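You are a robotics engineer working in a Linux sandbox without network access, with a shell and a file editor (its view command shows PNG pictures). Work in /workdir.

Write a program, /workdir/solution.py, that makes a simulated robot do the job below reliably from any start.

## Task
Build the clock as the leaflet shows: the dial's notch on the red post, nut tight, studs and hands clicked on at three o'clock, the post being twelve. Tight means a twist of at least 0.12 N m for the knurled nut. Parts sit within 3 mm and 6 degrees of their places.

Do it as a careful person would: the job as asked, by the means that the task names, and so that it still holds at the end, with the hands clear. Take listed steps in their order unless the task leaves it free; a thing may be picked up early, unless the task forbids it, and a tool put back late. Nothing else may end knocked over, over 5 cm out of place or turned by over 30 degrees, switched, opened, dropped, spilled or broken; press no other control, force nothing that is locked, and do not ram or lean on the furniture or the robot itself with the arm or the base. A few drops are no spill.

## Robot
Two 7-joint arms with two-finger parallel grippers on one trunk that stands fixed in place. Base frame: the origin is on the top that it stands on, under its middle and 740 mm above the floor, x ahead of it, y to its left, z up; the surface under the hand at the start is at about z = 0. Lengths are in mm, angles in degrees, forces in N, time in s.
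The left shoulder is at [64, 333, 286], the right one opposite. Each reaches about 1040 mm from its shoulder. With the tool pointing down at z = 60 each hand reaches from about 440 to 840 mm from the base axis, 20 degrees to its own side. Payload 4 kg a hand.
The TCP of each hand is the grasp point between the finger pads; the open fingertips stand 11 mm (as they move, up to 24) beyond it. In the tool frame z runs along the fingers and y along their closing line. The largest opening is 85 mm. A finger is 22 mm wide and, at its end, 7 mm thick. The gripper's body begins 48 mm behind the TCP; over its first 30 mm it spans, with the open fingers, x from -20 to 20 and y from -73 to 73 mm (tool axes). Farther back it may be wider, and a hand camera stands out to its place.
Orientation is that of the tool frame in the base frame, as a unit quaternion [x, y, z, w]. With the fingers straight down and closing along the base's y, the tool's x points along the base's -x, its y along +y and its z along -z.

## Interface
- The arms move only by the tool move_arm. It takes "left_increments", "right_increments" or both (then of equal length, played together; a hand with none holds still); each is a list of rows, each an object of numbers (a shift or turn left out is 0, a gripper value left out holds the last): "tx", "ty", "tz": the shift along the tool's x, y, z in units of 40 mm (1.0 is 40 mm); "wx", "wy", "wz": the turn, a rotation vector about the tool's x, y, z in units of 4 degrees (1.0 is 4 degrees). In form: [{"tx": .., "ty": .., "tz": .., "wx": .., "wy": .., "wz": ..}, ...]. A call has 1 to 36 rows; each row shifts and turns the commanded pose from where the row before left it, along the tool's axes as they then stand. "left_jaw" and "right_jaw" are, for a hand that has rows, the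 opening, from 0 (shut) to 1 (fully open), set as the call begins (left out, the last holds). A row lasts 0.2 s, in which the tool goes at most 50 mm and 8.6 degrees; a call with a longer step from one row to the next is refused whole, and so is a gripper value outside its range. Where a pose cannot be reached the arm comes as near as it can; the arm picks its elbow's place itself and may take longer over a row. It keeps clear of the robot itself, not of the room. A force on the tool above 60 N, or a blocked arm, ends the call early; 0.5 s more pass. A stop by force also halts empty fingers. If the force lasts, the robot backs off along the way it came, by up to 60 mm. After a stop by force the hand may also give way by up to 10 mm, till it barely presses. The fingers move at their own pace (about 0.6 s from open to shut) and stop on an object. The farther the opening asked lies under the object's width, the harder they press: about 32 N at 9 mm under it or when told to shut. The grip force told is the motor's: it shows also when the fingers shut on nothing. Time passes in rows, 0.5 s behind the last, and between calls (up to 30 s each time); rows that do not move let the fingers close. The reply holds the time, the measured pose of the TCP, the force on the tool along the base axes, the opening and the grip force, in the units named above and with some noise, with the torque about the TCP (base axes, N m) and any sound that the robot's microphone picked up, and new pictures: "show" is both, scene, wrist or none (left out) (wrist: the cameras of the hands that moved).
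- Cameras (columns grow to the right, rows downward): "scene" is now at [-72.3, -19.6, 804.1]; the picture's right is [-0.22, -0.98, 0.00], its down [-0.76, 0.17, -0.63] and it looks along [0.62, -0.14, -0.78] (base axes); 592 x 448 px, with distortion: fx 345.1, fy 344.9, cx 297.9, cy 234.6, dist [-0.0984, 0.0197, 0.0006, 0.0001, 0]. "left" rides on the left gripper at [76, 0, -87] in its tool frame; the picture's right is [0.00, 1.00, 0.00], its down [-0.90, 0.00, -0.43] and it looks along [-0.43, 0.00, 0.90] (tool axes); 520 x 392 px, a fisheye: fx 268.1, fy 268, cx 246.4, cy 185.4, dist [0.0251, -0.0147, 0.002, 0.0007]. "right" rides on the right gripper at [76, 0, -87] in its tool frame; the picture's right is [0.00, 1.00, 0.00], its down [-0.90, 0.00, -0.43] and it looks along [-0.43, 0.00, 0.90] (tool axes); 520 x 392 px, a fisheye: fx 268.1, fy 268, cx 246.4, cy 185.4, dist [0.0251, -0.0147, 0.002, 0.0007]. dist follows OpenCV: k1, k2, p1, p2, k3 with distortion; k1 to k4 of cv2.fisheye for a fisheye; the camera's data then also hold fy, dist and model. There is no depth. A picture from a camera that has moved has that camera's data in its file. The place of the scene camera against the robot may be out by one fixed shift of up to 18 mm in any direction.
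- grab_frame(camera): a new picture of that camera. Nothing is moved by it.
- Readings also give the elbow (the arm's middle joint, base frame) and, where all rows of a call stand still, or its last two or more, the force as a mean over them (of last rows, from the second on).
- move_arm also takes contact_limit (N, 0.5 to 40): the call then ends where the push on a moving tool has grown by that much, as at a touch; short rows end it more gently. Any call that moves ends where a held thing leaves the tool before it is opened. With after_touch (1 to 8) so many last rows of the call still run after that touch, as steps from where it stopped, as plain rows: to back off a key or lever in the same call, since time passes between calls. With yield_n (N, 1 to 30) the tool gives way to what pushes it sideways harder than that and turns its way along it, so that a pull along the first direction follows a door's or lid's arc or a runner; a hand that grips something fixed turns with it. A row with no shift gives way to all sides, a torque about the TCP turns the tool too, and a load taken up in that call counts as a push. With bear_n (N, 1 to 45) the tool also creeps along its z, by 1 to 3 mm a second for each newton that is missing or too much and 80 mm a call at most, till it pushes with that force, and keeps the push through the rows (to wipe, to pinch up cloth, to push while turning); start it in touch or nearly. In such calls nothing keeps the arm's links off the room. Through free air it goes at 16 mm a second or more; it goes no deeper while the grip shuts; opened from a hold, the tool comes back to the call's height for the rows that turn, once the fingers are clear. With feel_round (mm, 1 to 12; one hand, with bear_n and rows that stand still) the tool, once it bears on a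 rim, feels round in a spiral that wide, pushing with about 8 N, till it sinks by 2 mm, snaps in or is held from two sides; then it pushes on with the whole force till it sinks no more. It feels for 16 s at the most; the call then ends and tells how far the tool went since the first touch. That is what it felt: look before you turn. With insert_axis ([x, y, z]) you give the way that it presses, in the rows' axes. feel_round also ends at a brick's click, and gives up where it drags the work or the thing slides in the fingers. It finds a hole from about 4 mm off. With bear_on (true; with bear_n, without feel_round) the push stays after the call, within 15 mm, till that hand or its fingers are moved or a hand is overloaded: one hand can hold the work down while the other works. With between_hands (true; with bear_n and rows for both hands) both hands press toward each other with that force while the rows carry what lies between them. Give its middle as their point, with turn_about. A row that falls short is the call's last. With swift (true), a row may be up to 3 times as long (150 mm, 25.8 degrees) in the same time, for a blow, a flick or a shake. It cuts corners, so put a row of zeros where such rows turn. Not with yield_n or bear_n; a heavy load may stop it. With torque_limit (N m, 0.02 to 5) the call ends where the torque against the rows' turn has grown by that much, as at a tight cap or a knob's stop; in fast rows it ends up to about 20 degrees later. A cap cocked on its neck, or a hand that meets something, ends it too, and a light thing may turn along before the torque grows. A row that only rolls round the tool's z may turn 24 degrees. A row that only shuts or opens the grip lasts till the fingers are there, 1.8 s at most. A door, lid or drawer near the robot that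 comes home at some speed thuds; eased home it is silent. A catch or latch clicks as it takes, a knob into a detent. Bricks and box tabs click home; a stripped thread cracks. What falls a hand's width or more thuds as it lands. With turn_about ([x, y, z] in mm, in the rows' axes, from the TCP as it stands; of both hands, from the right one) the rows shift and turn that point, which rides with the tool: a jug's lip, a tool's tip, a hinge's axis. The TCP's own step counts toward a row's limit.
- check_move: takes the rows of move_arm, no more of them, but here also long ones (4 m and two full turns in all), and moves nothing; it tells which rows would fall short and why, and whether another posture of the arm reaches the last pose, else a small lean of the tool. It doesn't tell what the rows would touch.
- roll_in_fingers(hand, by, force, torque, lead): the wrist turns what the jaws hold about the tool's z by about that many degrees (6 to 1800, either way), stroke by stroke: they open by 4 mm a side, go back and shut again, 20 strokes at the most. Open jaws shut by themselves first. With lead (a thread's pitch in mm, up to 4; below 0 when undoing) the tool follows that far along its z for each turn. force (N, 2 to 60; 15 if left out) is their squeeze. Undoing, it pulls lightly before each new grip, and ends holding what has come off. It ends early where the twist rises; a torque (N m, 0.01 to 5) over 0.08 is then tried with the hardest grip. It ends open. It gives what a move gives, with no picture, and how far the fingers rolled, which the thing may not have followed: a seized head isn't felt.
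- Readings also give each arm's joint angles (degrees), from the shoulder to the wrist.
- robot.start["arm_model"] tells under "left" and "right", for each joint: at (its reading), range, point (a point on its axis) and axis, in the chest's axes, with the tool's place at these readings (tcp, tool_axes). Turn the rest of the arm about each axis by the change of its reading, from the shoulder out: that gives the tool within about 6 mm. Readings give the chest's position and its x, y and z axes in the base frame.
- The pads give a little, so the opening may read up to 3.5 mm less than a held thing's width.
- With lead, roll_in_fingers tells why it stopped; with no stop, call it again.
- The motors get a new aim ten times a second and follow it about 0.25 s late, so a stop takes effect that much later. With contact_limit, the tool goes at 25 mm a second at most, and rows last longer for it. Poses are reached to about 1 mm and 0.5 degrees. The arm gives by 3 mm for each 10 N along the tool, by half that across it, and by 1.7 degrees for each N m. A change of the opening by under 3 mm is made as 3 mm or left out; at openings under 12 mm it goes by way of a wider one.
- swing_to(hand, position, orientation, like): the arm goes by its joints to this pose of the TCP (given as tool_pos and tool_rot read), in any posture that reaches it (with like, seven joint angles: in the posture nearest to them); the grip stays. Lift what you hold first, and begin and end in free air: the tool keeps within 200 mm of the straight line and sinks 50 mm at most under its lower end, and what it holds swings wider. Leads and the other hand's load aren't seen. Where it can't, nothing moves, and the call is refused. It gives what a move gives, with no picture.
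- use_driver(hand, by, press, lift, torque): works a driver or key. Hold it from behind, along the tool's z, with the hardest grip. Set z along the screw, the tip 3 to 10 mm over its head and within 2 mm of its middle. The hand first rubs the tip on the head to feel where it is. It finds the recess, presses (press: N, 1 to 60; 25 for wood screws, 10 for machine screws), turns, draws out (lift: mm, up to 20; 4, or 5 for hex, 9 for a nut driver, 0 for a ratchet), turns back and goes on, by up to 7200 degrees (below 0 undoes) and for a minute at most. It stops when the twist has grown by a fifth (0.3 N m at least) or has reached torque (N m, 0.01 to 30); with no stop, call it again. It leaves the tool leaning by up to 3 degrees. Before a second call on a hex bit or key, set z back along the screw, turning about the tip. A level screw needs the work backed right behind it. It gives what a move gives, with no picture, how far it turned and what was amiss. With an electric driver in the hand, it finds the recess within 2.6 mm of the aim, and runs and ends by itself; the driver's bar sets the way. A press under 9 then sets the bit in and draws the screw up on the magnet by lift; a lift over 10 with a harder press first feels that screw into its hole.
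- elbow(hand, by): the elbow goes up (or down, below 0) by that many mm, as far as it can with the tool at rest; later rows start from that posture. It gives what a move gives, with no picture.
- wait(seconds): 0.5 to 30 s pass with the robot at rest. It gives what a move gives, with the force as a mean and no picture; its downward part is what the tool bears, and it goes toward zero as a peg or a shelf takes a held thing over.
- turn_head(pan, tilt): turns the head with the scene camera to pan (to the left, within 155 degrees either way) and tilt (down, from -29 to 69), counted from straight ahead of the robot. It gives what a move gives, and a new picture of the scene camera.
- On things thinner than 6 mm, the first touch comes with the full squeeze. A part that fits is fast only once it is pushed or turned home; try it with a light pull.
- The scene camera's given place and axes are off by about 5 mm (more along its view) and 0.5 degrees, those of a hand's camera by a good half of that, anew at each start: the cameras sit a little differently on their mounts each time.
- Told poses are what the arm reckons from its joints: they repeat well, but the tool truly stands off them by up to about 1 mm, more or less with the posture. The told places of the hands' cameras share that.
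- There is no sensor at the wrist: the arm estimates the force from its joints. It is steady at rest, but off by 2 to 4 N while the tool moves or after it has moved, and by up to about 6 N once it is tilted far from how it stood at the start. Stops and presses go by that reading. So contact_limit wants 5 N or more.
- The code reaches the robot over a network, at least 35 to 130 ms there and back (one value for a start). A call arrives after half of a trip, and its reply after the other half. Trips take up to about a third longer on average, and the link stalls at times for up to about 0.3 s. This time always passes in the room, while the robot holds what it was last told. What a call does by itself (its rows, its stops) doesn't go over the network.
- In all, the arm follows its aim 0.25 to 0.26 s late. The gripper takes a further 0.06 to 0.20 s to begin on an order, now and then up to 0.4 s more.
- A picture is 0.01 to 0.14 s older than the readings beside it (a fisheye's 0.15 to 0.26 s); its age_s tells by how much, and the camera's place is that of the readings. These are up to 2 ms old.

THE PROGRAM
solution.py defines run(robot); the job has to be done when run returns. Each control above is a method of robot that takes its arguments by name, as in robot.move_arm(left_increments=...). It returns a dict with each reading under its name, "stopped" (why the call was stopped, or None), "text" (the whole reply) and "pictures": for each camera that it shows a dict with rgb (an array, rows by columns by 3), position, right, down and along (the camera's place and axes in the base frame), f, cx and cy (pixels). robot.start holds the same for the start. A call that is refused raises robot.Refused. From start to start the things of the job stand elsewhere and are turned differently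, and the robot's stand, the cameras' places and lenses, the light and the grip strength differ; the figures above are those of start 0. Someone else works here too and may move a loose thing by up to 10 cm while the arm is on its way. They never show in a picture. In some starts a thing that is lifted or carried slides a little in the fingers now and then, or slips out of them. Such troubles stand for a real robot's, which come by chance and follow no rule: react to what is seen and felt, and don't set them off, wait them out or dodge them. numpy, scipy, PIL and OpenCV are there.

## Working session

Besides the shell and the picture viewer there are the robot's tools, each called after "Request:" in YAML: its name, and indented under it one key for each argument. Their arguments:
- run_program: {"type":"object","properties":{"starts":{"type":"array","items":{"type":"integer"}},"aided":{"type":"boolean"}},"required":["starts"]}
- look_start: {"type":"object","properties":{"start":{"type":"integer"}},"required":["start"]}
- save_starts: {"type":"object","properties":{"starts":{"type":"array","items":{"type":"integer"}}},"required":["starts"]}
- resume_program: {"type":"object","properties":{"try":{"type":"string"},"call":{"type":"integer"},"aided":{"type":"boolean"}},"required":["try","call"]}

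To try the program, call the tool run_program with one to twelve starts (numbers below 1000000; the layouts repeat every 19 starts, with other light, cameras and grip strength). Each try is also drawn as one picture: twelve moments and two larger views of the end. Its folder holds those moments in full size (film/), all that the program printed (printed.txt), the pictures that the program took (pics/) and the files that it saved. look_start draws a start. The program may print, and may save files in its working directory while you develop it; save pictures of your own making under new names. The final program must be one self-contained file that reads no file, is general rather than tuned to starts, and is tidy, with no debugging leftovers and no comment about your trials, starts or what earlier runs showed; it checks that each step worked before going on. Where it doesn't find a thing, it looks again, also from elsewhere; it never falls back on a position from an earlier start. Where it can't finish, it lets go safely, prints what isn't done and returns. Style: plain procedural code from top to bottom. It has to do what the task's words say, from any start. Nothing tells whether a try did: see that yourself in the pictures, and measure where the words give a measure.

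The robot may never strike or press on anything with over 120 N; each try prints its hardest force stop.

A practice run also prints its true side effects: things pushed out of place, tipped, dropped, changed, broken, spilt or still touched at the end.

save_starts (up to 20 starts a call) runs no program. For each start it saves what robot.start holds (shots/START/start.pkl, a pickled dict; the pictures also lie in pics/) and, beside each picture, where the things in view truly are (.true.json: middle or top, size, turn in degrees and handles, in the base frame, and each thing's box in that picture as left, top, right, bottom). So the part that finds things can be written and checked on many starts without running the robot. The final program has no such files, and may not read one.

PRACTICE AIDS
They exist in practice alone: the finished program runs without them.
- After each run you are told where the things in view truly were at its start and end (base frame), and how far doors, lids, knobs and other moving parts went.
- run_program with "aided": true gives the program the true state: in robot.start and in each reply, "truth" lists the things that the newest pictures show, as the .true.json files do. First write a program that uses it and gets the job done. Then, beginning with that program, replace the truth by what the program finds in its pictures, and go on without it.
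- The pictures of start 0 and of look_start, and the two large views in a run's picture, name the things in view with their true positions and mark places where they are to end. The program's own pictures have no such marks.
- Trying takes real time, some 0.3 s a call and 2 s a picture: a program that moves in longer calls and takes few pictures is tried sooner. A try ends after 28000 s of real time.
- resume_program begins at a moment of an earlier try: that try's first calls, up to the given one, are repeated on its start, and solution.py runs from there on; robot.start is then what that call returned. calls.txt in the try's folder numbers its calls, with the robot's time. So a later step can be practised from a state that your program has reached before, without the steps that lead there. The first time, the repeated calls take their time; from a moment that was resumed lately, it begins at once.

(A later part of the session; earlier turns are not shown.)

```bash
cd /workdir && cat src/c_jig.py src/d_find.py
```

```text
# ---------------------------------------------------------------- the board and the jig

JIG_RIM = np.vstack([box(36.8, 36.8, 43)] + [ring(7, 55, middle=HOLE_RADIUS * heading(a)[:2], count=16) for a in (0, 90, 180, 270)])

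# Where the hand camera looks for things from: the TCP in the board's axes.
LOOKOUTS = [(250, -25, 190), (250, 120, 190), (30, -25, 190), (30, 110, 190), (420, 20, 190), (-130, -10, 190)]


def find_board():
    """Finds the blue board with the scene camera."""
    def pattern(x, y):
        return 2 * (strip(-380, 380, 167)(x, y) < 0) - (strip(-410, 410, 197)(x, y) < 0).astype(int) - (strip(-340, 340, 127)(x, y) < 0)

    for pan in (None, -25, -50, 0, 25):
        if pan is not None:
            command("turn_head", pan=pan, tilt=50)
        view = look("scene")
        place, score = match(view, -np.clip(warmth(view), -0.8, 0.8), [650, -300], BOARD[4], 500, 7, pattern, 460, np.arange(46, 226, 2))[0]
        log("board", place, score)
        if score > 0.13:
            known["board"] = np.r_[at(place, 0), place[3]]
            return
    raise Trouble("the work board is not in sight")


def look_out(u, v, z):
    """A view across the board from this point above it."""
    point = to_base(known["board"], [u, v, z])
    lean = lean_for(point + 30 * heading(bearing(point)))
    travel(point, known["board"][3] + (90 if lean == 0 else 50), lean, jaw=85)
    return look()


def measure_board():
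    """Corrects the board's place by its stud rack."""
    for lookout in LOOKOUTS[:2] + [(230, -10, 150)]:
        view, board = look_out(*lookout), known["board"]
        rack, _ = match(view, np.clip(warmth(view), -0.3, 0.5), to_base(board, [*RACK[:2], 0]), RACK[4], 70, 2,
                        rimmed(10, strip(-64, 64, 11)), 80, board[3] + np.arange(-8, 9, 2))[0]
        rack, share = fit_place([view], red_light, box(*RACK[2:4], 0), rack, [5, 5, 0, 3], (5, 4, 3, 2, 1.5))
        log("rack", rack, share)
        if share > 0.55:
            known["board"] = np.r_[to_base(rack, [-RACK[0], -RACK[1], -RACK[4]]), rack[3]]
            return
    raise Trouble("the stud rack is not in sight")


def find_jig():
    """Finds the jig from above the board, then measures it and the mount of the hand camera from four sides."""
    yaw = known["board"][3] - 90
    for u in (100, 20, 200):
        travel(to_base(known["board"], [u, 0, 310]), yaw, jaw=85)
        view = look()
        place, _ = match(view, np.clip(warmth(view), -0.3, 0.5), known["board"], 43, 330, 3, rimmed(19, strip(-35, 35, 35)), 78, np.arange(0, 90, 5))[0]
        views = []
        for way, z in ((0, 150), (90, 110), (180, 100), (270, 130)):
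            travel(at(place, z) + heading(yaw + way) * (54 - 0.4 * z), yaw + way)
            views.append(dict(look(), index=len(views)))
        jig, mount, share = calibrate(views, np.r_[place[:2], 0, place[3]])
        log("jig", jig, mount, share)
        if share > 0.7:
            known["mount"]["right"] = mount
            known["jig"], known["rim"] = np.r_[jig[:3], twelve_way(views, jig)], JIG_RIM
            return
    raise Trouble("the jig is not in sight")


def calibrate(views, jig):
    """The jig's place and the camera's mount that fit these views; each view may be a little off as well."""
    def drawing(outline):
        return lambda view, values: draw(dict(view, mount=values[4:10] + np.r_[values[10:].reshape(-1, 3)[view["index"]], 0, 0, 0]),
                                         outline, values[:4])

    count = 3 * len(views)
    values, _ = fit(views, warmth, drawing(box(36.8, 36.8, 43, 23)), np.r_[jig, np.zeros(6 + count)],
                    [20, 20, 0, 10, 6, 6, 6, 0, 0, 0] + [0] * count, (18, 10, 6), 0.05)
    values, share = fit(views, red_light, drawing(JIG_RIM), values,
                        [20, 20, 0, 10, 6, 6, 6, 0.5, 0.5, 0.5] + [0.4] * count, (5, 4, 3, 2, 1.5, 1.5))
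    return values[:4], values[4:10], share


def twelve_way(views, jig):
    """The direction from the jig's middle to its red post."""
    ways = jig[3] + np.arange(4) * 90
    reds = [sum(sample(redness(view), project(view, at(jig, 62) + RED_POST_RADIUS * heading(way))[None])[0] for view in views) for way in ways]
    return wrap(ways[np.argmax(reds)])


def dial_outline(z=0.0):
    """The dial's rim, its holes and the studs that are in them."""
    holes = [ring(-3.75, z + 6, 0, HOLE_RADIUS * heading(way)[:2], 10) for way in (90, 180, 270) if way not in known["studded"]]
    studs = [ring(-5.9, z + 6, -7.6, HOLE_RADIUS * heading(way)[:2], 16) for way in known["studded"]]
    return np.vstack([ring(84.7, z + 6, 6, count=72)[2:-1]] + holes + studs)


def landmark():
    """What the jig is measured by: its dial once that is on, before that its wooden rim and its posts."""
    return (brightness, dial_outline(SEAT["dial"])) if "dial" in known["fitted"] else (red_light, known["rim"])


def track_jig(view):
    """Measures the jig anew. False where it isn't where it was."""
    jig, share = fit_place([view], *landmark(), known["jig"], [3, 3, 0, 3], (7, 4, 3, 2, 1.5))
    log("  track", jig - known["jig"], share)
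    if share > 0.4:
        known["jig"] = jig
    return share > 0.4


def find_jig_again(lean=0.0):
    """Looks for the jig round the place that it was moved from, whatever the hand holds."""
    posts = [lambda x, y, post=HOLE_RADIUS * heading(way): np.hypot(x - post[0], y - post[1]) - 7 for way in (0, 90, 180, 270)]
    pattern, z = (rimmed(9, disc(DIAL_RADIUS, 70)), 61) if "dial" in known["fitted"] else (rimmed(6, *posts), 55)
    for roll in (180, 110, 250):
        old = known["jig"]
        yaw = bearing(old) + roll
        travel(at(old, 260) + 45 * heading(yaw), yaw, lean)
        view = look()
        place, _ = match(view, landmark()[0](view), old, z, 140, 2, pattern, 95, old[3] + np.arange(-45, 45, 3))[0]
        known["jig"] = np.r_[place[:2], 0, notch_way(view, at(place, SEAT["dial"])) if "dial" in known["fitted"] else twelve_way([view], place)]
        if track_jig(view):
            return
        known["jig"] = old
    raise Trouble("the jig has gone out of sight")


def sight_jig():
    """Goes over the jig and measures it. False where it had been moved."""
    for attempt in range(3):
        travel(at(known["jig"], 120), bearing(known["jig"]) + 180, height=120, jaw=26)
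        if track_jig(look()):
            return attempt == 0
        find_jig_again()
    raise Trouble("the jig doesn't stay in its place")


# ---------------------------------------------------------------- finding the parts

def hand_outline(tip, widest, half_width):
    """The outline of a clock hand that points along x from its hub."""
    return np.vstack([ring(6, 5.5, 2, count=24)[[4, 5, 6, 7, 8, 16, 17, 18, 19, 20]],
                      path([(-7, 3.2), (-16, 3.2), (-16, -3.2), (-7, -3.2)], 5.5, 2, 2),
                      path([(7, -3.2), (widest, -half_width), (tip, 0), (widest, half_width), (7, 3.2)], 5.5, 2, 3)])


def end_face(x, radius, height, offsets):
    """Edge points on an end face of a round part that lies along x, its axis at this height."""
    return [[x, y, height + np.sqrt(radius ** 2 - y ** 2), 180 * (x < 0), 2 * np.sqrt(radius ** 2 - y ** 2)] for y in offsets]


def flanks(radius, height, offsets):
    """Edge points on both sides of a round part that lies along x."""
    return [[x, side * radius, height, side * 90, 0] for side in (1, -1) for x in offsets]


LYING_STUD = np.array(flanks(6, 6, range(-2, 4)) + flanks(1.9, 6, (6, 7, 8)) + end_face(-4, 5, 6, range(-3, 4))
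                      + end_face(4, 6, 6, (-4.5, -3.5, 3.5, 4.5)) + end_face(8.8, 2, 6, (-0.5, 0.5)), float)
LYING_NUT = np.array(flanks(7.8, 8, range(-2, 3)) + end_face(-4, 7.8, 8, range(-5, 6)) + end_face(4, 7.8, 8, range(-5, 6)), float)


def part(outline, layer, shapes, length, width, turns=0, tips=(1.5, 3.5), squeeze=9):
    """How a part looks and how it is held.

    length is how far it reaches from its middle, width what the fingers span, turns the angle by which its looks
    repeat; tips are the heights over its underside that the fingertips may go down to."""
    rim = 2.5 + width / 12
    return dict(outline=outline, layer=layer, pattern=rimmed(rim, *shapes), size=length + rim, width=width, turns=turns,
                tips=tips, squeeze=squeeze)


# A part's place is the middle of its underside (of a hand's hub, of a stud's head). A lying stud's pin points along its yaw.
PARTS = {
    "movement": part(box(27.8, 27.8, 15.6, 15.2), darkness, [strip(-28, 28, 28)], 42, 56, 90, tips=(8.5, 11.5)),
    "rubber washer": part(ring(10.8, 2.5, 2.5), darkness, [disc(11, 4.5)], 11, 22, tips=(-3,), squeeze=3),
    "brass washer": part(ring(8.3, 1.6, 1.6), yellowness, [disc(8, 4)], 8, 16, tips=(-3,)),
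    "nut": part(ring(7.85, 8, 7.6), yellowness, [disc(7.8, 3.5)], 8, 16),
    "nut top": part(ring(7.6, 7), gleam, [disc(7.8, 3.5)], 8, 16),
    "lying nut": part(LYING_NUT, yellowness, [strip(-4, 4, 8)], 9, 16, 180, tips=(3, 5)),
    "stud": part(ring(5.7, 8, 7.6), yellowness, [disc(6)], 6, 12),
    "pin-up stud": part(ring(6.35, 8, 7.6), yellowness, [disc(6)], 6, 12),
    "lying stud": part(LYING_STUD, yellowness, [strip(-4, 4, 6), strip(4, 9, 2)], 9, 12, 360, tips=(1.5, 3)),
    "hour hand": part(hand_outline(45, 24, 5.5), darkness, [disc(6), strip(-16, 42, 3.5), strip(14, 32, 5)], 42, 12, 360, tips=(1.2,)),
    "minute hand": part(hand_outline(64, 35, 4.2), darkness, [disc(6), strip(-16, 58, 3.5)], 58, 12, 360, tips=(1.2,)),
}
HANDS = ("hour hand", "minute hand")
HAND_BIAS = np.array([0, 0, 1.4, 0, 0, 1.4])    # a hand's hub looks lower than it is, and its tip higher


def spot(name, view, middle, z, reach, scale, count=1):
    """The likeliest places of a part that lies at about the height z, each with its score."""
    part = PARTS[name]
    middle_z = np.mean(part["outline"][:, 2] - part["outline"][:, 4] / 2)
    yaws = np.arange(0, part["turns"] or 1, min(250 / part["size"], 10))
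    image = brassiness(view) if part["layer"] is yellowness else part["layer"](view)
    peaks = match(view, image, middle, z + middle_z, reach, scale, part["pattern"], part["size"], yaws, count)
    return [(place - [0, 0, middle_z, 0], score) for place, score in peaks]


def measure(name, views, place, play=3.0, shift=3.0):
    """A part's place as these views show it, and the share of its outline that they show there."""
    part = PARTS[name]
    widths = (7, 4, 3, 2, 2) if name == "movement" else (4, 3, 2, 2)
    spread = [shift, shift, play, 6 * bool(part["turns"]), 3 * play * (name == "movement"), 3 * play][:len(place)]
    return fit_place(views, part["layer"], part["outline"], place, spread, widths)


def clearest(name, view, places):
    """Of these places, the one where the view shows a part's outline most clearly."""
    image = PARTS[name]["layer"](view)
    return max(places, key=lambda place: contrast(view, image, PARTS[name]["outline"], place))


def locate(name, views, guess):
    """Measures a part near a guess, from a view straight above it and a slanting one.

    The larger parts may lie aslant and cast shadows, so their fit is begun from several places."""
    size, origin = PARTS[name]["size"], camera_pose(views[0])[0]
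    place, _ = spot(name, views[0], guess, guess[2], 30 if name == "movement" else 9 + size / 8, 0.3 + size / 100)[0]
    ray, starts = np.r_[(origin - place[:3]) / (origin[2] - place[2]), 0, 0, 0], [np.r_[place, 0, 0]]
    if name in HANDS:
        starts += [np.r_[place, 0, pitch] for pitch in (8, -8, 18, -18)]
    if name == "movement":
        starts += [np.r_[to_base(place, far * heading(way)), place[3], 0, 0] for far in (7, 14) for way in (0, 90, 180, 270)]
    starts = [clearest(name, views[1], [start + rise * ray for rise in range(-12, 17)]) for start in starts]
    return max((measure(name, views, start if size > 30 else start[:4]) for start in starts), key=lambda result: result[1])


def brass_kind(view, place):
    """Tells the brass parts apart by their middles, as seen from straight above."""
    def rings(layer, *radii):
        image = layer(view)
        return [sample(image, project(view, to_base(place, ring(radius, 6)[:, :3]))) for radius in radii]

    middle, face, ground = (np.median(values) for values in rings(yellowness, 1.5, 4.8, 11))
    pin, head, outside = rings(brightness, 1.8, 3.7, 11)
    if middle - ground < 0.75 * (face - ground):
        return "nut" if pin.mean() < 0.8 * np.median(outside) else "brass washer"
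    if head.std() > 0.05 * head.mean():
        return "lying stud"
    return "pin-up stud" if pin.mean() < 0.937 * head.mean() else "stud"


def identify(name, views, guess):
    """What lies near a guess, of the parts that look like this one: its kind, its place and its outline's share."""
    kinds = HANDS if name in HANDS else [name]
    if PARTS[name]["layer"] is yellowness:
        guess, _ = locate(name, views, guess)
        kinds = [brass_kind(views[0], guess)]
        kinds += ["lying nut"] * (name == "nut" and kinds != ["nut"])
    return max(((kind, *locate(kind, views, guess)) for kind in kinds), key=lambda entry: entry[2])


def resting_place(kind, place):
    """A measured place, put level on the surface under it where a known one fits. A stud may stand on its pin."""
    place = np.r_[place, 0, 0][:6] + HAND_BIAS * (kind in HANDS)
    if np.hypot(*place[4:]) > (2.5 if kind in HANDS else 4.5):
        return place
    u, v, z = to_local(known["board"], place[:3] + 0.8 * UP * (kind not in HANDS))
    levels = [0] + [top for x, y, half_x, half_y, top in [BOARD, RACK, BAR] + HAND_RESTS
                    if abs(u - x) < half_x + 4 and abs(v - y) < half_y + 4]
    if apart(place, known["jig"]) < 125:
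        levels += JIG_LEVELS
    level = min(levels + [level + 5 for level in levels if kind == "stud"], key=lambda level: abs(level - z))
    return np.r_[place[:2], level if abs(level - z) < (12 if kind.endswith("washer") else 3) else z, place[3], 0, 0]


def on_clock(view, place):
    """Whether the line of sight to a place passes through what has been built so far."""
    origin, radius = camera_pose(view)[0], DIAL_RADIUS + 5 if "dial" in known["fitted"] else 45
    return any(apart(origin + (place[:3] - origin) * (origin[2] - z) / (origin[2] - place[2]), known["jig"]) < radius for z in (50, 70))


def built_in(name, place):
    """Whether what looks like this part at this place belongs to the clock already."""
    x, y, z = to_local(known["jig"], place[:3])
    if name in HANDS:
        return "hour hand" in known["fitted"] and abs(x) < 8 and -60 < y < 25 and abs(wrap(place[3] - known["jig"][3] + 90, 180)) < 15
    seats = [STILL] + [HOLE_RADIUS * heading(way) for way in known["studded"]]
    return PARTS[name]["layer"] is yellowness and z > 45 and any(apart((x, y), seat) < 9 for seat in seats)


def candidates(name, view, clock_too=False):
    """The places in a look-out view that may hold a loose part, the likeliest first."""
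    scale = 1.3 + PARTS[name]["size"] / 40
    peaks = [(place, score) for place, score in spot(name, view, view["tool"][0], 10, 270, scale, 12)
             if np.all(np.abs(to_local(known["board"], place[:3])[:2]) < [520, 190]) and not on_clock(view, place)]
    if clock_too:
        z, reach = (61, DIAL_RADIUS) if "dial" in known["fitted"] else (48 if known["fitted"] else 40, 50)
        peaks += [(place, score) for place, score in spot(name, view, known["jig"], z, reach, scale, 8) if not built_in(name, place)]
    fits = [(score, *measure(name, [view], place, 1.0)) for place, score in peaks]
    found = sorted(((score * (0.2 + share), place) for score, place, share in fits), key=lambda entry: -entry[0])
    log("  candidates", name, [(round(m, 2), np.round(to_local(known["board"], p[:3])).tolist()) for m, p in found[:6]])
    return [place for merit, place in found if merit > 0.05]


def close_views(guess):
    """A view from straight above a point and a slanting one; after a missed grasp, from another side."""
    lean, yaw = lean_for(guess), bearing(guess) + (np.clip(roll_now(), 150, 210), 250, 110)[known["misses"] % 3]
    z = max(guess[2] + 70, 120 if apart(guess, known["jig"]) < 230 else 85)
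    travel(at(guess, z) - at(downward(yaw, lean) @ CAMERA, 0), yaw, lean, jaw=85)
    above = look()
    travel(at(guess, z), yaw, lean, height=z)
    return above, look()


def guesses(name, hints):
    """Yields places to look for a part at: round where it left the fingers, the hints, then what the look-outs suggest."""
    if "lost at" in known:
        lost = known.pop("lost at")
        found = candidates(name, look_out(*to_local(known["board"], at(lost, 190))), apart(lost, known["jig"]) < 150)
        yield from sorted([place for place in found if apart(place, lost) < 120][:3], key=lambda place: apart(place, lost))
    yield from hints
    for lookout in LOOKOUTS:
        yield from candidates(name, look_out(*lookout))[:3]
    yield from candidates(name, look_out(*to_local(known["board"], at(known["jig"], 190))), True)[:5]


def find(name, hints=()):
    """Searches for a loose part; gives its kind, its place and the two close views of it."""
    tried = []
    for guess in guesses(name, hints):
        if all(apart(guess, other) > 8 for other in tried):
            tried.append(guess)
            views = close_views(guess)
            kind, place, share = identify(name, views, guess)
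            log("  found", kind, place, share)
            if kind.endswith(name) and share > 0.45 and not (name in ("stud", "minute hand") and built_in(name, place)):
                return kind, resting_place(kind, place), views
    raise Trouble("the %s is nowhere in sight" % name)
```

```bash
cd /workdir && cat src/e_grasp.py src/f_dial.py
```

```text
# ---------------------------------------------------------------- picking up and putting down

# How far along the fingers' width a small part may be taken from their middle, the best first.
SLIDES = (0, -3, 3, -5, 5, -7, 7, -11, 11, -16, 16, -22, 22)


def fixed_obstacles(with_hands=True):
    """Points along the upper edges of the fixtures, the jig and what is built on it."""
    blocks = [BOARD, RACK, BAR] + [(*rest[:4], 24) for rest in HAND_RESTS if with_hands]
    on_board = [box(half_x, half_y, z, spacing=2) + [x, y, 0, 0, 0] for x, y, half_x, half_y, z in blocks]
    on_jig = [box(86, 86, 14), JIG_RIM, ring(3.5, 69, middle=(RED_POST_RADIUS, 0))]
    if "movement" in known["fitted"]:
        on_jig += [ring(8, 71), ring(2, SHAFT_TOP)]
    if "dial" in known["fitted"]:
        on_jig += [ring(DIAL_RADIUS, 61, count=120)] + [ring(6, 69, middle=HOLE_RADIUS * heading(way)[:2]) for way in known["studded"]]
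    return np.vstack([to_base(known["board"], np.vstack(on_board)[:, :3]), to_base(known["jig"], np.vstack(on_jig)[:, :3])])


def brass_around(views, place, reach):
    """Points on the tops of the brass things round a place: where all views that see a point show brass."""
    brass, sighted = True, False
    for view in views:
        top, seen, points = top_view(view, brassiness(view), place, 15, reach, 1.0)
        brass, sighted = brass & ((top > 0.24) | ~seen), sighted | seen
    solid = cv2.morphologyEx((brass & sighted).astype(np.uint8), cv2.MORPH_OPEN, np.ones((4, 4), np.uint8))
    return points[cv2.dilate(solid, np.ones((3, 3), np.uint8)) > 0] + 4.5 * UP


def clearance(points, position, rotation, inner, opening):
    """The least distance of these points from the gripper, its fingers anywhere between two openings."""
    x, y, z = ((points - position) @ rotation).T
    back, half = tip_reach(inner) - z, opening / 2
    half_x = np.interp(back, [20, 37, 48, 85, 100, 115], [11, 14, 20, 20, 38, 48])
    half_y = np.interp(back, [10, 18, 37, 48, 85, 100, 115], [half + 7.5, half + 14, half + 19, half + 33, 64 + half / 5, 64, 50])
    between = np.minimum(inner / 2 - np.abs(y), 68 - back)
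    return float(np.min(np.max([np.abs(x) - half_x, np.abs(y) - half_y, between, -back], 0), initial=50))


def choose_grasp(kind, place, loose, yaws=range(0, 360, 10), slides=SLIDES, usable=lambda grip: True):
    """The freest grasp of a part for which usable(grip) holds, as a grip with the tool's pose and the room round it.

    With a slide of over 8 mm the fingers come down beside the part and move in sideways, nudging loose things off.
    A washer that lies flat is too thin for the fingers' ends, and is pinched lightly with their corners."""
    width, slant, options = PARTS[kind]["width"], turn(turn(UP * place[3]) @ [*place[4:], 0]), []
    fixed, loose = (points[np.hypot(*(points - place[:3]).T[:2]) < 170] for points in (fixed_obstacles(kind not in HANDS), loose))
    leans, depths, squeeze = (0, -6, -12, -18, -24, -30), PARTS[kind]["tips"], PARTS[kind]["squeeze"]
    if kind.endswith("washer") and place[2] != BAR[4]:
        leans, depths, slides, squeeze = (-61, -54), (0,), (-7.2,), 2.1
    for lean in leans:
        for (rank, tips), yaw, slide in product(enumerate(depths), yaws, slides):
            rotation, entry = downward(yaw, lean), (slide - 5 * np.sign(slide)) * (abs(slide) > 8 and width < 30)
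            position = (place[:3] + (tips - 11 * np.sin(np.radians(lean))) * UP + (slide - entry) * heading(yaw)
                        - tip_reach(width) * rotation[:, 2])
            grip = dict(kind=kind, lean=lean, yaw=yaw - place[3], offset=(place[:3] - position) @ rotation, tips=tips,
                        entry=entry * heading(yaw), squeeze=squeeze)
            position, rotation = grip["pose"] = place[:3] + slant @ (position - place[:3]), slant @ rotation
            if not reachable(position, rotation) or not usable(grip):
                continue
            high, crowd = (points[points[:, 2] > place[2] + tips] for points in (fixed, loose))
            for spare in (13, 10) if kind == "movement" else (10, 7, 4.5):
                room = clearance(np.vstack([high, crowd]), position + grip["entry"], rotation, width, width + spare)
                if entry:
                    room = min(room, clearance(high, position, rotation, width, width + spare))
                merit = (min(room, 3) + 2 * min(room, 1) - 0.15 * abs(slide - slides[0]) - 2 * bool(entry) + 0.25 * spare
                         - 2.5 * rank - 0.002 * abs(roll_of(yaw, place) - roll_now()))
                options.append((merit, dict(grip, room=room, opening=width + spare)))
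        if any(grip["room"] > 0 for _, grip in options):
            break
    if not options:
        raise Trouble("the %s is out of reach" % kind)
    grip = max(options, key=lambda option: option[0])[1]
    log("  grasp", {key: np.round(value, 1).tolist() for key, value in grip.items() if key not in ("kind", "pose")}, yaw_of(grip["pose"][1]))
    return grip


def holding(grip):
    return -5 < gap() - PARTS[grip["kind"]]["width"] < 2.5 and known["reply"]["right_grip_force"] > 0.6


def loose_around(kind, place, views):
    """Points on the other brass things that lie round a part."""
    brass = brass_around(views, place, 130 if kind.endswith("washer") else 60 + PARTS[kind]["width"] / 4)
    return brass[np.hypot(*(brass - place[:3]).T[:2]) > PARTS[kind]["width"] / 2 + (5.5 if kind == "lying stud" else 2.5)]


def pick_up(grip, place):
    """Takes a part as planned, after a last look at it. False where it has moved or didn't come along."""
    kind, (position, rotation), part = grip["kind"], grip["pose"], PARTS[grip["kind"]]
    travel(position + 32 * UP, yaw_of(rotation), grip["lean"], height=pose()[0][2], jaw=grip["opening"])
    seen, share = measure(kind, [look()], place, 0.0)
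    log("  last look", seen - place, share)
    if share < 0.24 or apart(seen, place) > 2.5:
        return False
    error = at(seen - place, 0) / 2
    resting = grip["tips"] == 0
    if approach(position + error + grip["entry"] + resting * 3 * UP, rotation, limit=6) and grip["entry"].any():
        shift(-grip["entry"], step=2, contact_limit=8)
    if resting:
        if shift(-5.5 * UP, step=0.8, contact_limit=5)["stopped"]:
            shift(-UP, still=1)
    if pose()[0][2] < position[2] + 2.5:
        grip["offset"] = (place[:3] + error - pose()[0]) @ pose()[1] * [1, 0, 1]
        set_jaw(part["width"] - grip["squeeze"])
    if not holding(grip):
        set_jaw(grip["opening"])
    shift(34 * UP, step=8)
    known["misses"] = 0 if holding(grip) else known["misses"] + 1
    return holding(grip)


def drag_clear(grip, place, loose):
    """Drags a washer under the shut fingertips to where there is room to pinch it; gives that point."""
    width, points = PARTS[grip["kind"]]["width"], np.vstack([fixed_obstacles(), loose])
    points = points[(points[:, 2] > min(place[2], 57) + 2) & (np.hypot(*(points - place[:3]).T[:2]) < 250)]

    def merit(stroke):
        lane = min(np.hypot(*(points - place[:3] - part * stroke).T[:2]).min(initial=50) for part in np.linspace(0.2, 1, 6))
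        goal, rotation = place[:3] + stroke, downward(bearing(place) + 90, grip["lean"])
        room = clearance(points, goal - rotation @ grip["offset"], rotation, width, width + 10)
        edge = to_local(known["board"], goal)[1] + BOARD[3] - 25
        return 3 * min(lane - width / 2, 2) + min(room, 8) + min(edge, 0) - np.linalg.norm(stroke) / 40

    stroke = max((far * heading(way) for far in (25, 45, 70) for way in range(0, 360, 15)), key=merit)
    position = place[:3] + (2 + tip_reach(0)) * UP
    yaw = max(bearing(place) + np.arange(90, 271, 15), key=lambda yaw: min(clearance(points, position, downward(yaw), 0, 0), 5)
              + min(clearance(points, position + stroke, downward(yaw), 0, 0), 5))
    log("  drag", stroke, merit(stroke), yaw)
    travel(position + 35 * UP, yaw, height=pose()[0][2], jaw=0)
    if approach(position + 3 * UP, downward(yaw), (16, 0), limit=5):
        shift(-12 * UP, step=1, contact_limit=5)
    shift(-1.5 * UP, still=1)
    shift(stroke, step=4, contact_limit=15)
    shift(35 * UP, step=8)
    return place[:3] + stroke


def check_grip(grip, view):
    """Measures how far the held part has slid along the fingers' width, and how far a hand has turned."""
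    (position, rotation), kind = view["tool"], grip["kind"]
    place = np.r_[position + rotation @ grip["offset"], yaw_of(rotation) - grip["yaw"]]
    layer, outline, along = PARTS[kind]["layer"], PARTS[kind]["outline"], heading(yaw_of(rotation))
    if kind != "movement":
        view = dict(view, free=np.ones_like(view["free"]))
        outline = outline[10:] if kind in HANDS else outline[np.abs(np.cos(np.radians(outline[:, 3] - grip["yaw"]))) > 0.7]
    if kind == "rubber washer":
        outline = outline * [0.95, 0.95, 1, 1, 1]

    def moved(values):
        return place + np.r_[values[0] * along, values[1]]

    image, turns = layer(view), range(-12, 13, 2) if kind in HANDS else [0]
    start = max(product(np.arange(-7, 7.1, 0.5), turns), key=lambda values: contrast(view, image, outline, moved(values)))
    values, share = fit([view], layer, lambda view, values: draw(view, outline, moved(values)), start, [3, 6 * (kind in HANDS)], (3, 2, 2))
    log("  in hand", kind, values, share, "true", true_offset(place) @ along)
    if share > 0.3:
        doubt = {"movement": 0.0, "rubber washer": 2.5, "hour hand": 0.0, "minute hand": 0.0}.get(kind, 1.0)
        seen = moved(values * [np.clip((abs(values[0]) - doubt) / 3, 0.25, 1), 1])
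        grip["offset"], grip["yaw"] = (seen[:3] - position) @ rotation, yaw_of(rotation) - seen[3]


def seating(grip, seat, ways, margin=0):
    """The tool's pose that puts the held part at a seat, turned one of these ways, both in the clock's axes; or None."""
    for way in ways:
        rotation = downward(known["jig"][3] + way + grip["yaw"], grip["lean"])
        position = to_base(known["jig"], seat) - rotation @ grip["offset"]
        if reachable(position, rotation, margin):
            return position, rotation
    return None


def carry_aside(grip, roll):
    """Carries the held part low over the board to beside the jig, and checks the grip there against the plain board."""
    here, jig = known["aim"]["right"][0], known["jig"]
    far = apart(here, jig)
    aside = at(jig, TRAVEL_Z) + (min(far, 170) * heading(angle_of(here - jig[:3])) if far > 100 else 170 * heading(known["board"][3]))
    if far > 170:
        travel(at(aside, here[2]), bearing(aside) + roll, grip["lean"], height=here[2], still=0)
    if holding(grip):
        travel(aside, bearing(aside) + roll, grip["lean"])
    if holding(grip):
        check_grip(grip, look())


def bring_over(grip, seat, ways):
    """Carries the held part over its seat and measures the jig there. Gives the pose that seats it, or None where it was lost."""
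    for attempt in range(4):
        goal = seating(grip, seat, ways, 6) or seating(grip, seat, ways)
        if goal is None:
            raise Trouble("the seat of the %s is out of reach" % grip["kind"])
        if attempt == 0:
            carry_aside(grip, roll_of(yaw_of(goal[1]), goal[0]))
        if holding(grip):
            travel(at(goal[0], TRAVEL_Z), yaw_of(goal[1]), grip["lean"])
        if not holding(grip):
            return None
        if not track_jig(look()):
            find_jig_again(grip["lean"])
            continue
        way = min(ways, key=lambda way: abs(wrap(known["jig"][3] + way + grip["yaw"] - yaw_of(goal[1]))))
        better = seating(grip, seat, [way], -8)
        if better is not None and apart(better[0], goal[0]) < 12:
            return better
    raise Trouble("the jig doesn't stay in its place")


def fetch(name, hints, seat, ways):
    """Finds a part, picks it up and brings it over its seat. Gives the grip and the pose that seats it, or None."""
    kind, place, views = find(name, hints)
    loose, hints[:] = loose_around(kind, place, views), [place]
    if kind != name:
        hints[:] = [turn_over(kind, place, loose)]
        return None
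    round_part = not PARTS[name]["turns"]
    yaws = np.arange(0, 360, 10) if round_part else place[3] + np.arange(0, 360, 180 if name in HANDS else 90)
    slides = {"movement": (0, -6, 6, -12, 12), "hour hand": (0,), "minute hand": (0,)}.get(name, SLIDES)
    grip = choose_grasp(kind, place, loose, yaws, slides, lambda grip: seating(dict(grip, yaw=grip["yaw"] * (not round_part)), seat, ways, 10))
    known["dragged"] = grip["tips"] == 0 and grip["room"] < 2 and not known.get("dragged")
    if known["dragged"]:
        hints[:] = [drag_clear(grip, place, loose)]
        return None
    if not pick_up(grip, place):
        return None
    hints.clear()
    if round_part:
        grip["yaw"] = 0.0
    goal = bring_over(grip, seat, ways)
    return None if goal is None else (grip, *goal)


def let_go(grip, spare, z):
    """Opens the fingers a little and lifts the tool to the height z."""
    set_jaw(PARTS[grip["kind"]]["width"] + spare)
    move(at(known["aim"]["right"][0], z), step=8, still=2)


# ---------------------------------------------------------------- the dial

PINCH_DEPTH = 20.0


def notch_way(view, dial):
    """The direction from the dial's middle to its red notch."""
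    rim = np.array([[at(dial, dial[2] + 6) + radius * heading(way) for way in range(360)] for radius in (76, 78, 80, 82)])
    return float(uniform_filter1d(sample(redness(view), project(view, rim)).mean(0), 11, mode="wrap").argmax())


def sight_dial(guess):
    """Looks at the dial on its pedestal; gives its place, the yaw pointing to its notch."""
    for z in (170, 230):
        travel(at(guess, z) - 85 * heading(bearing(guess)), bearing(guess) + 180, min(lean_for(guess), -20), jaw=85)
        view = look()
        place, _ = match(view, brightness(view), guess, guess[2] + 6, 110, 2, rimmed(9, disc(DIAL_RADIUS, 70)), 95)[0]
        place, _ = fit_place([view], brightness, ring(84.7, 6, 6, count=72), np.r_[at(place, guess[2]), 0], [10, 10, 0, 0], (8, 4))
        place, share = fit_place([view], brightness, dial_outline(), np.r_[place[:3], notch_way(view, place)], [3, 3, 0, 5])
        log("  dial", place, share)
        if share > 0.7:
            return place
    raise Trouble("the dial is not on its pedestal")


def spin_dial(middle, top, angle, yaw, lean):
    """Turns the dial about its middle by the friction of the open fingertips; yaw is the tool's at half the angle."""
    def touching(part, z):
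        rotation = downward(yaw + (part - 0.5) * angle, lean)
        return at(middle, z) - rotation @ [-11, 0, tip_reach(85)], rotation

    travel(touching(0, top + 25)[0], yaw - angle / 2, lean, jaw=85)
    if np.linalg.norm(pose()[0] - touching(0, top + 25)[0]) > 12:
        raise Trouble("the dial is out of reach")
    move(*touching(0, top + 7), step=10)
    move(*touching(0, top - 8), step=1.5, contact_limit=5)
    z = (pose()[0] + pose()[1] @ [-11, 0, tip_reach(85)])[2] - 4
    move(*touching(0, z), step=2, still=1)
    follow("right", [touching(part, z) for part in np.linspace(0.1, 1, 10)], swing=5, still=1)
    move(*touching(1, top + 30), step=10)


def pinching(way, tilt):
    """Tool pointing along way and down by tilt, one finger above the other, its camera on the left."""
    along, side = heading(way) * np.cos(np.radians(tilt)) - UP * np.sin(np.radians(tilt)), heading(way + 90)
    return np.c_[side, np.cross(along, side), along]


def wedge_gap(angle):
    """The opening at which fingers that stand at this angle to the dial touch both of its faces."""
    return (6 + PINCH_DEPTH * np.sin(np.radians(angle))) / np.cos(np.radians(angle))


def rim_pose(dial, way, lifted):
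    """The tool's pose at the near rim while the dial is tipped by lifted over the far edge of its pedestal."""
    rotation, opening = pinching(way, 40 - lifted), wedge_gap(40 - 2 * lifted)
    corner = dial[:3] + 35 * heading(way) - 120 * pinching(way, lifted)[:, 2]
    return corner + rotation @ [0, opening / 2, PINCH_DEPTH - tip_reach(opening)], rotation


def pinch_way(dial):
    """The direction to pinch the dial in that keeps the gripper farthest from the jig."""
    def room(way):
        return min(clearance(obstacles, *rim_pose(dial, way, lifted), 0, wedge_gap(40 - 2 * lifted) + 8) for lifted in (0, 10, 20))

    obstacles, straight = fixed_obstacles(), known["board"][3] + 180
    log("  pinch rooms", [round(room(straight + angle)) for angle in range(-30, 16, 5)])
    return straight + max(range(-30, 16, 5), key=lambda angle: min(room(straight + angle), 8) - abs(angle + 20) / 50)


def lift_dial(dial, way):
    """Wedges the fingers on the dial's rim, tips it until they lie flat on it, and lifts it. False where it stays behind."""
    position, rotation = rim_pose(dial, way, 0)
    travel(at(dial, 150) - 120 * heading(way), way - 90)
    before = position - 40 * rotation[:, 2]
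    if not arrive([(before + 60 * UP, rotation), (before, rotation)], jaw=wedge_gap(40) + 8):
        raise Trouble("the dial is out of reach")
    if move(position, rotation, step=5, contact_limit=8, still=1)["stopped"] and np.linalg.norm(pose()[0] - position) > 4:
        move(before, rotation, step=10)
        return False
    set_jaw(0)
    follow("right", [rim_pose(dial, way, lifted) for lifted in np.linspace(2, 20, 10)], step=10, still=2)
    shift(40 * UP, step=8)
    return holding_dial()


def holding_dial():
    return 2 < gap() < 9


def return_dial(dial, way):
    """Lets the pinched dial down on its pedestal again."""
    position, rotation = rim_pose(dial, way, 20)
    arrive([(at(pose()[0], max(pose()[0][2], TRAVEL_Z)), pose()[1]), (position + 60 * UP, rotation)], step=20, swing=4)
    approach(position, rotation, (12, 0), limit=5)
    set_jaw(12)
    follow("right", [rim_pose(dial, way, lifted) for lifted in np.linspace(18, 0, 10)], step=10, jaw=wedge_gap(40) + 8)
    position, rotation = known["aim"]["right"]
    arrive([(position - 40 * rotation[:, 2], rotation), (at(position - 40 * rotation[:, 2], 150), rotation)], step=10)
    arrive([(at(dial, 170) - 120 * heading(way), downward(way - 90))], jaw=85)


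def lay_dial(dial, way):
    """Carries the pinched dial over the shaft and lowers it there, its notch at the red post.

    False where its hole misses the shaft; it is then still held."""
    def carrying(middle, z, way, tilt):
        return at(middle, z) - pinching(way, tilt) @ [0, -3, DIAL_RADIUS - PINCH_DEPTH + tip_reach(6)], pinching(way, tilt)

    jig = known["jig"]
    final = way + wrap(jig[3] - dial[3])
    arrive([carrying(dial, TRAVEL_Z, way, 20), carrying(jig, TRAVEL_Z, final, 8)], step=20, swing=4)
    if holding_dial():
        approach(*carrying(jig, 65, final, 8), (33, 27, 22, 0), limit=5)
    log("  dial lowered to", (pose()[0] - carrying(jig, 0, final, 8)[0]))
    if holding_dial() and (pose()[0] - carrying(jig, 0, final, 8)[0])[2] > 80.5:
        return False
    set_jaw(18)
    shift(-35 * heading(final), step=3, contact_limit=10)
    arrive([(known["aim"]["right"][0] + 80 * UP, known["aim"]["right"][1])])
    arrive([(at(jig, 190) - 60 * heading(final), downward(final - 90))], jaw=85)
    return True


def dial_on_jig():
    """Measures the dial on the jig from two sides: its place, and its tilt about x and y."""
    jig, views = known["jig"], []
    for roll in (130, 230) if roll_now() < 180 else (230, 130):
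        travel(at(jig, 150) - 10 * heading(bearing(jig) + roll), bearing(jig) + roll, jaw=85)
        views.append(look())
    start = np.r_[at(jig, SEAT["dial"] + 3), jig[3], 0, 0]
    dial, _ = fit_place(views, brightness, ring(84.7, 6, 6, count=72), start, [5, 5, 5, 0, 4, 4], (14, 8, 4))
    dial, share = fit_place(views, brightness, dial_outline(), np.r_[dial[:3], notch_way(views[0], dial), dial[4:]], [3, 3, 3, 5, 3, 3])
    log("  dial on jig", dial - np.r_[jig, 0, 0], share)
    if share < 0.6 or apart(dial, jig) > 6:
        raise Trouble("the dial is not on the shaft")
    return dial


def fit_dial():
    """Turns the dial on its pedestal so that it arrives notch to post, carries it over and sees that it lies flat."""
    dial = to_base(known["board"], PEDESTAL)
    for _ in range(20):
        dial = sight_dial(dial)
        way, jig = pinch_way(dial), known["jig"]
        final = known["board"][3] + wrap(jig[3] - known["board"][3], 90) + 180 - 27
        missing = wrap(jig[3] - (final - way) - dial[3])
        log("  dial way", way, "final", final, "missing", missing)
        if abs(missing) > 6:
            spin_dial(dial, dial[2] + 6, np.clip(missing / 0.95, -72, 72), bearing(dial) + 180, min(lean_for(dial), -15))
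        elif sight_jig() and lift_dial(dial, way):
            if lay_dial(dial, way):
                break
            return_dial(dial, way)
    else:
        raise Trouble("the dial could not be brought onto the shaft")
    for attempt in range(5):
        dial, jig = dial_on_jig(), known["jig"]
        off = wrap(jig[3] - dial[3])
        if abs(dial[2] - SEAT["dial"]) < 2 and np.hypot(*dial[4:]) < 2 and abs(off) < 3:
            known["jig"] = np.r_[dial[:2], 0, dial[3]]
            return
        yaw = min((jig[3], jig[3] + 180), key=lambda yaw: abs(roll_of(yaw, jig) - 180))
        spin_dial(jig, dial[2] + 6, off + np.sign(off) * (1 + attempt), yaw, -8)
    raise Trouble("the dial doesn't lie flat with its notch on the post")
```

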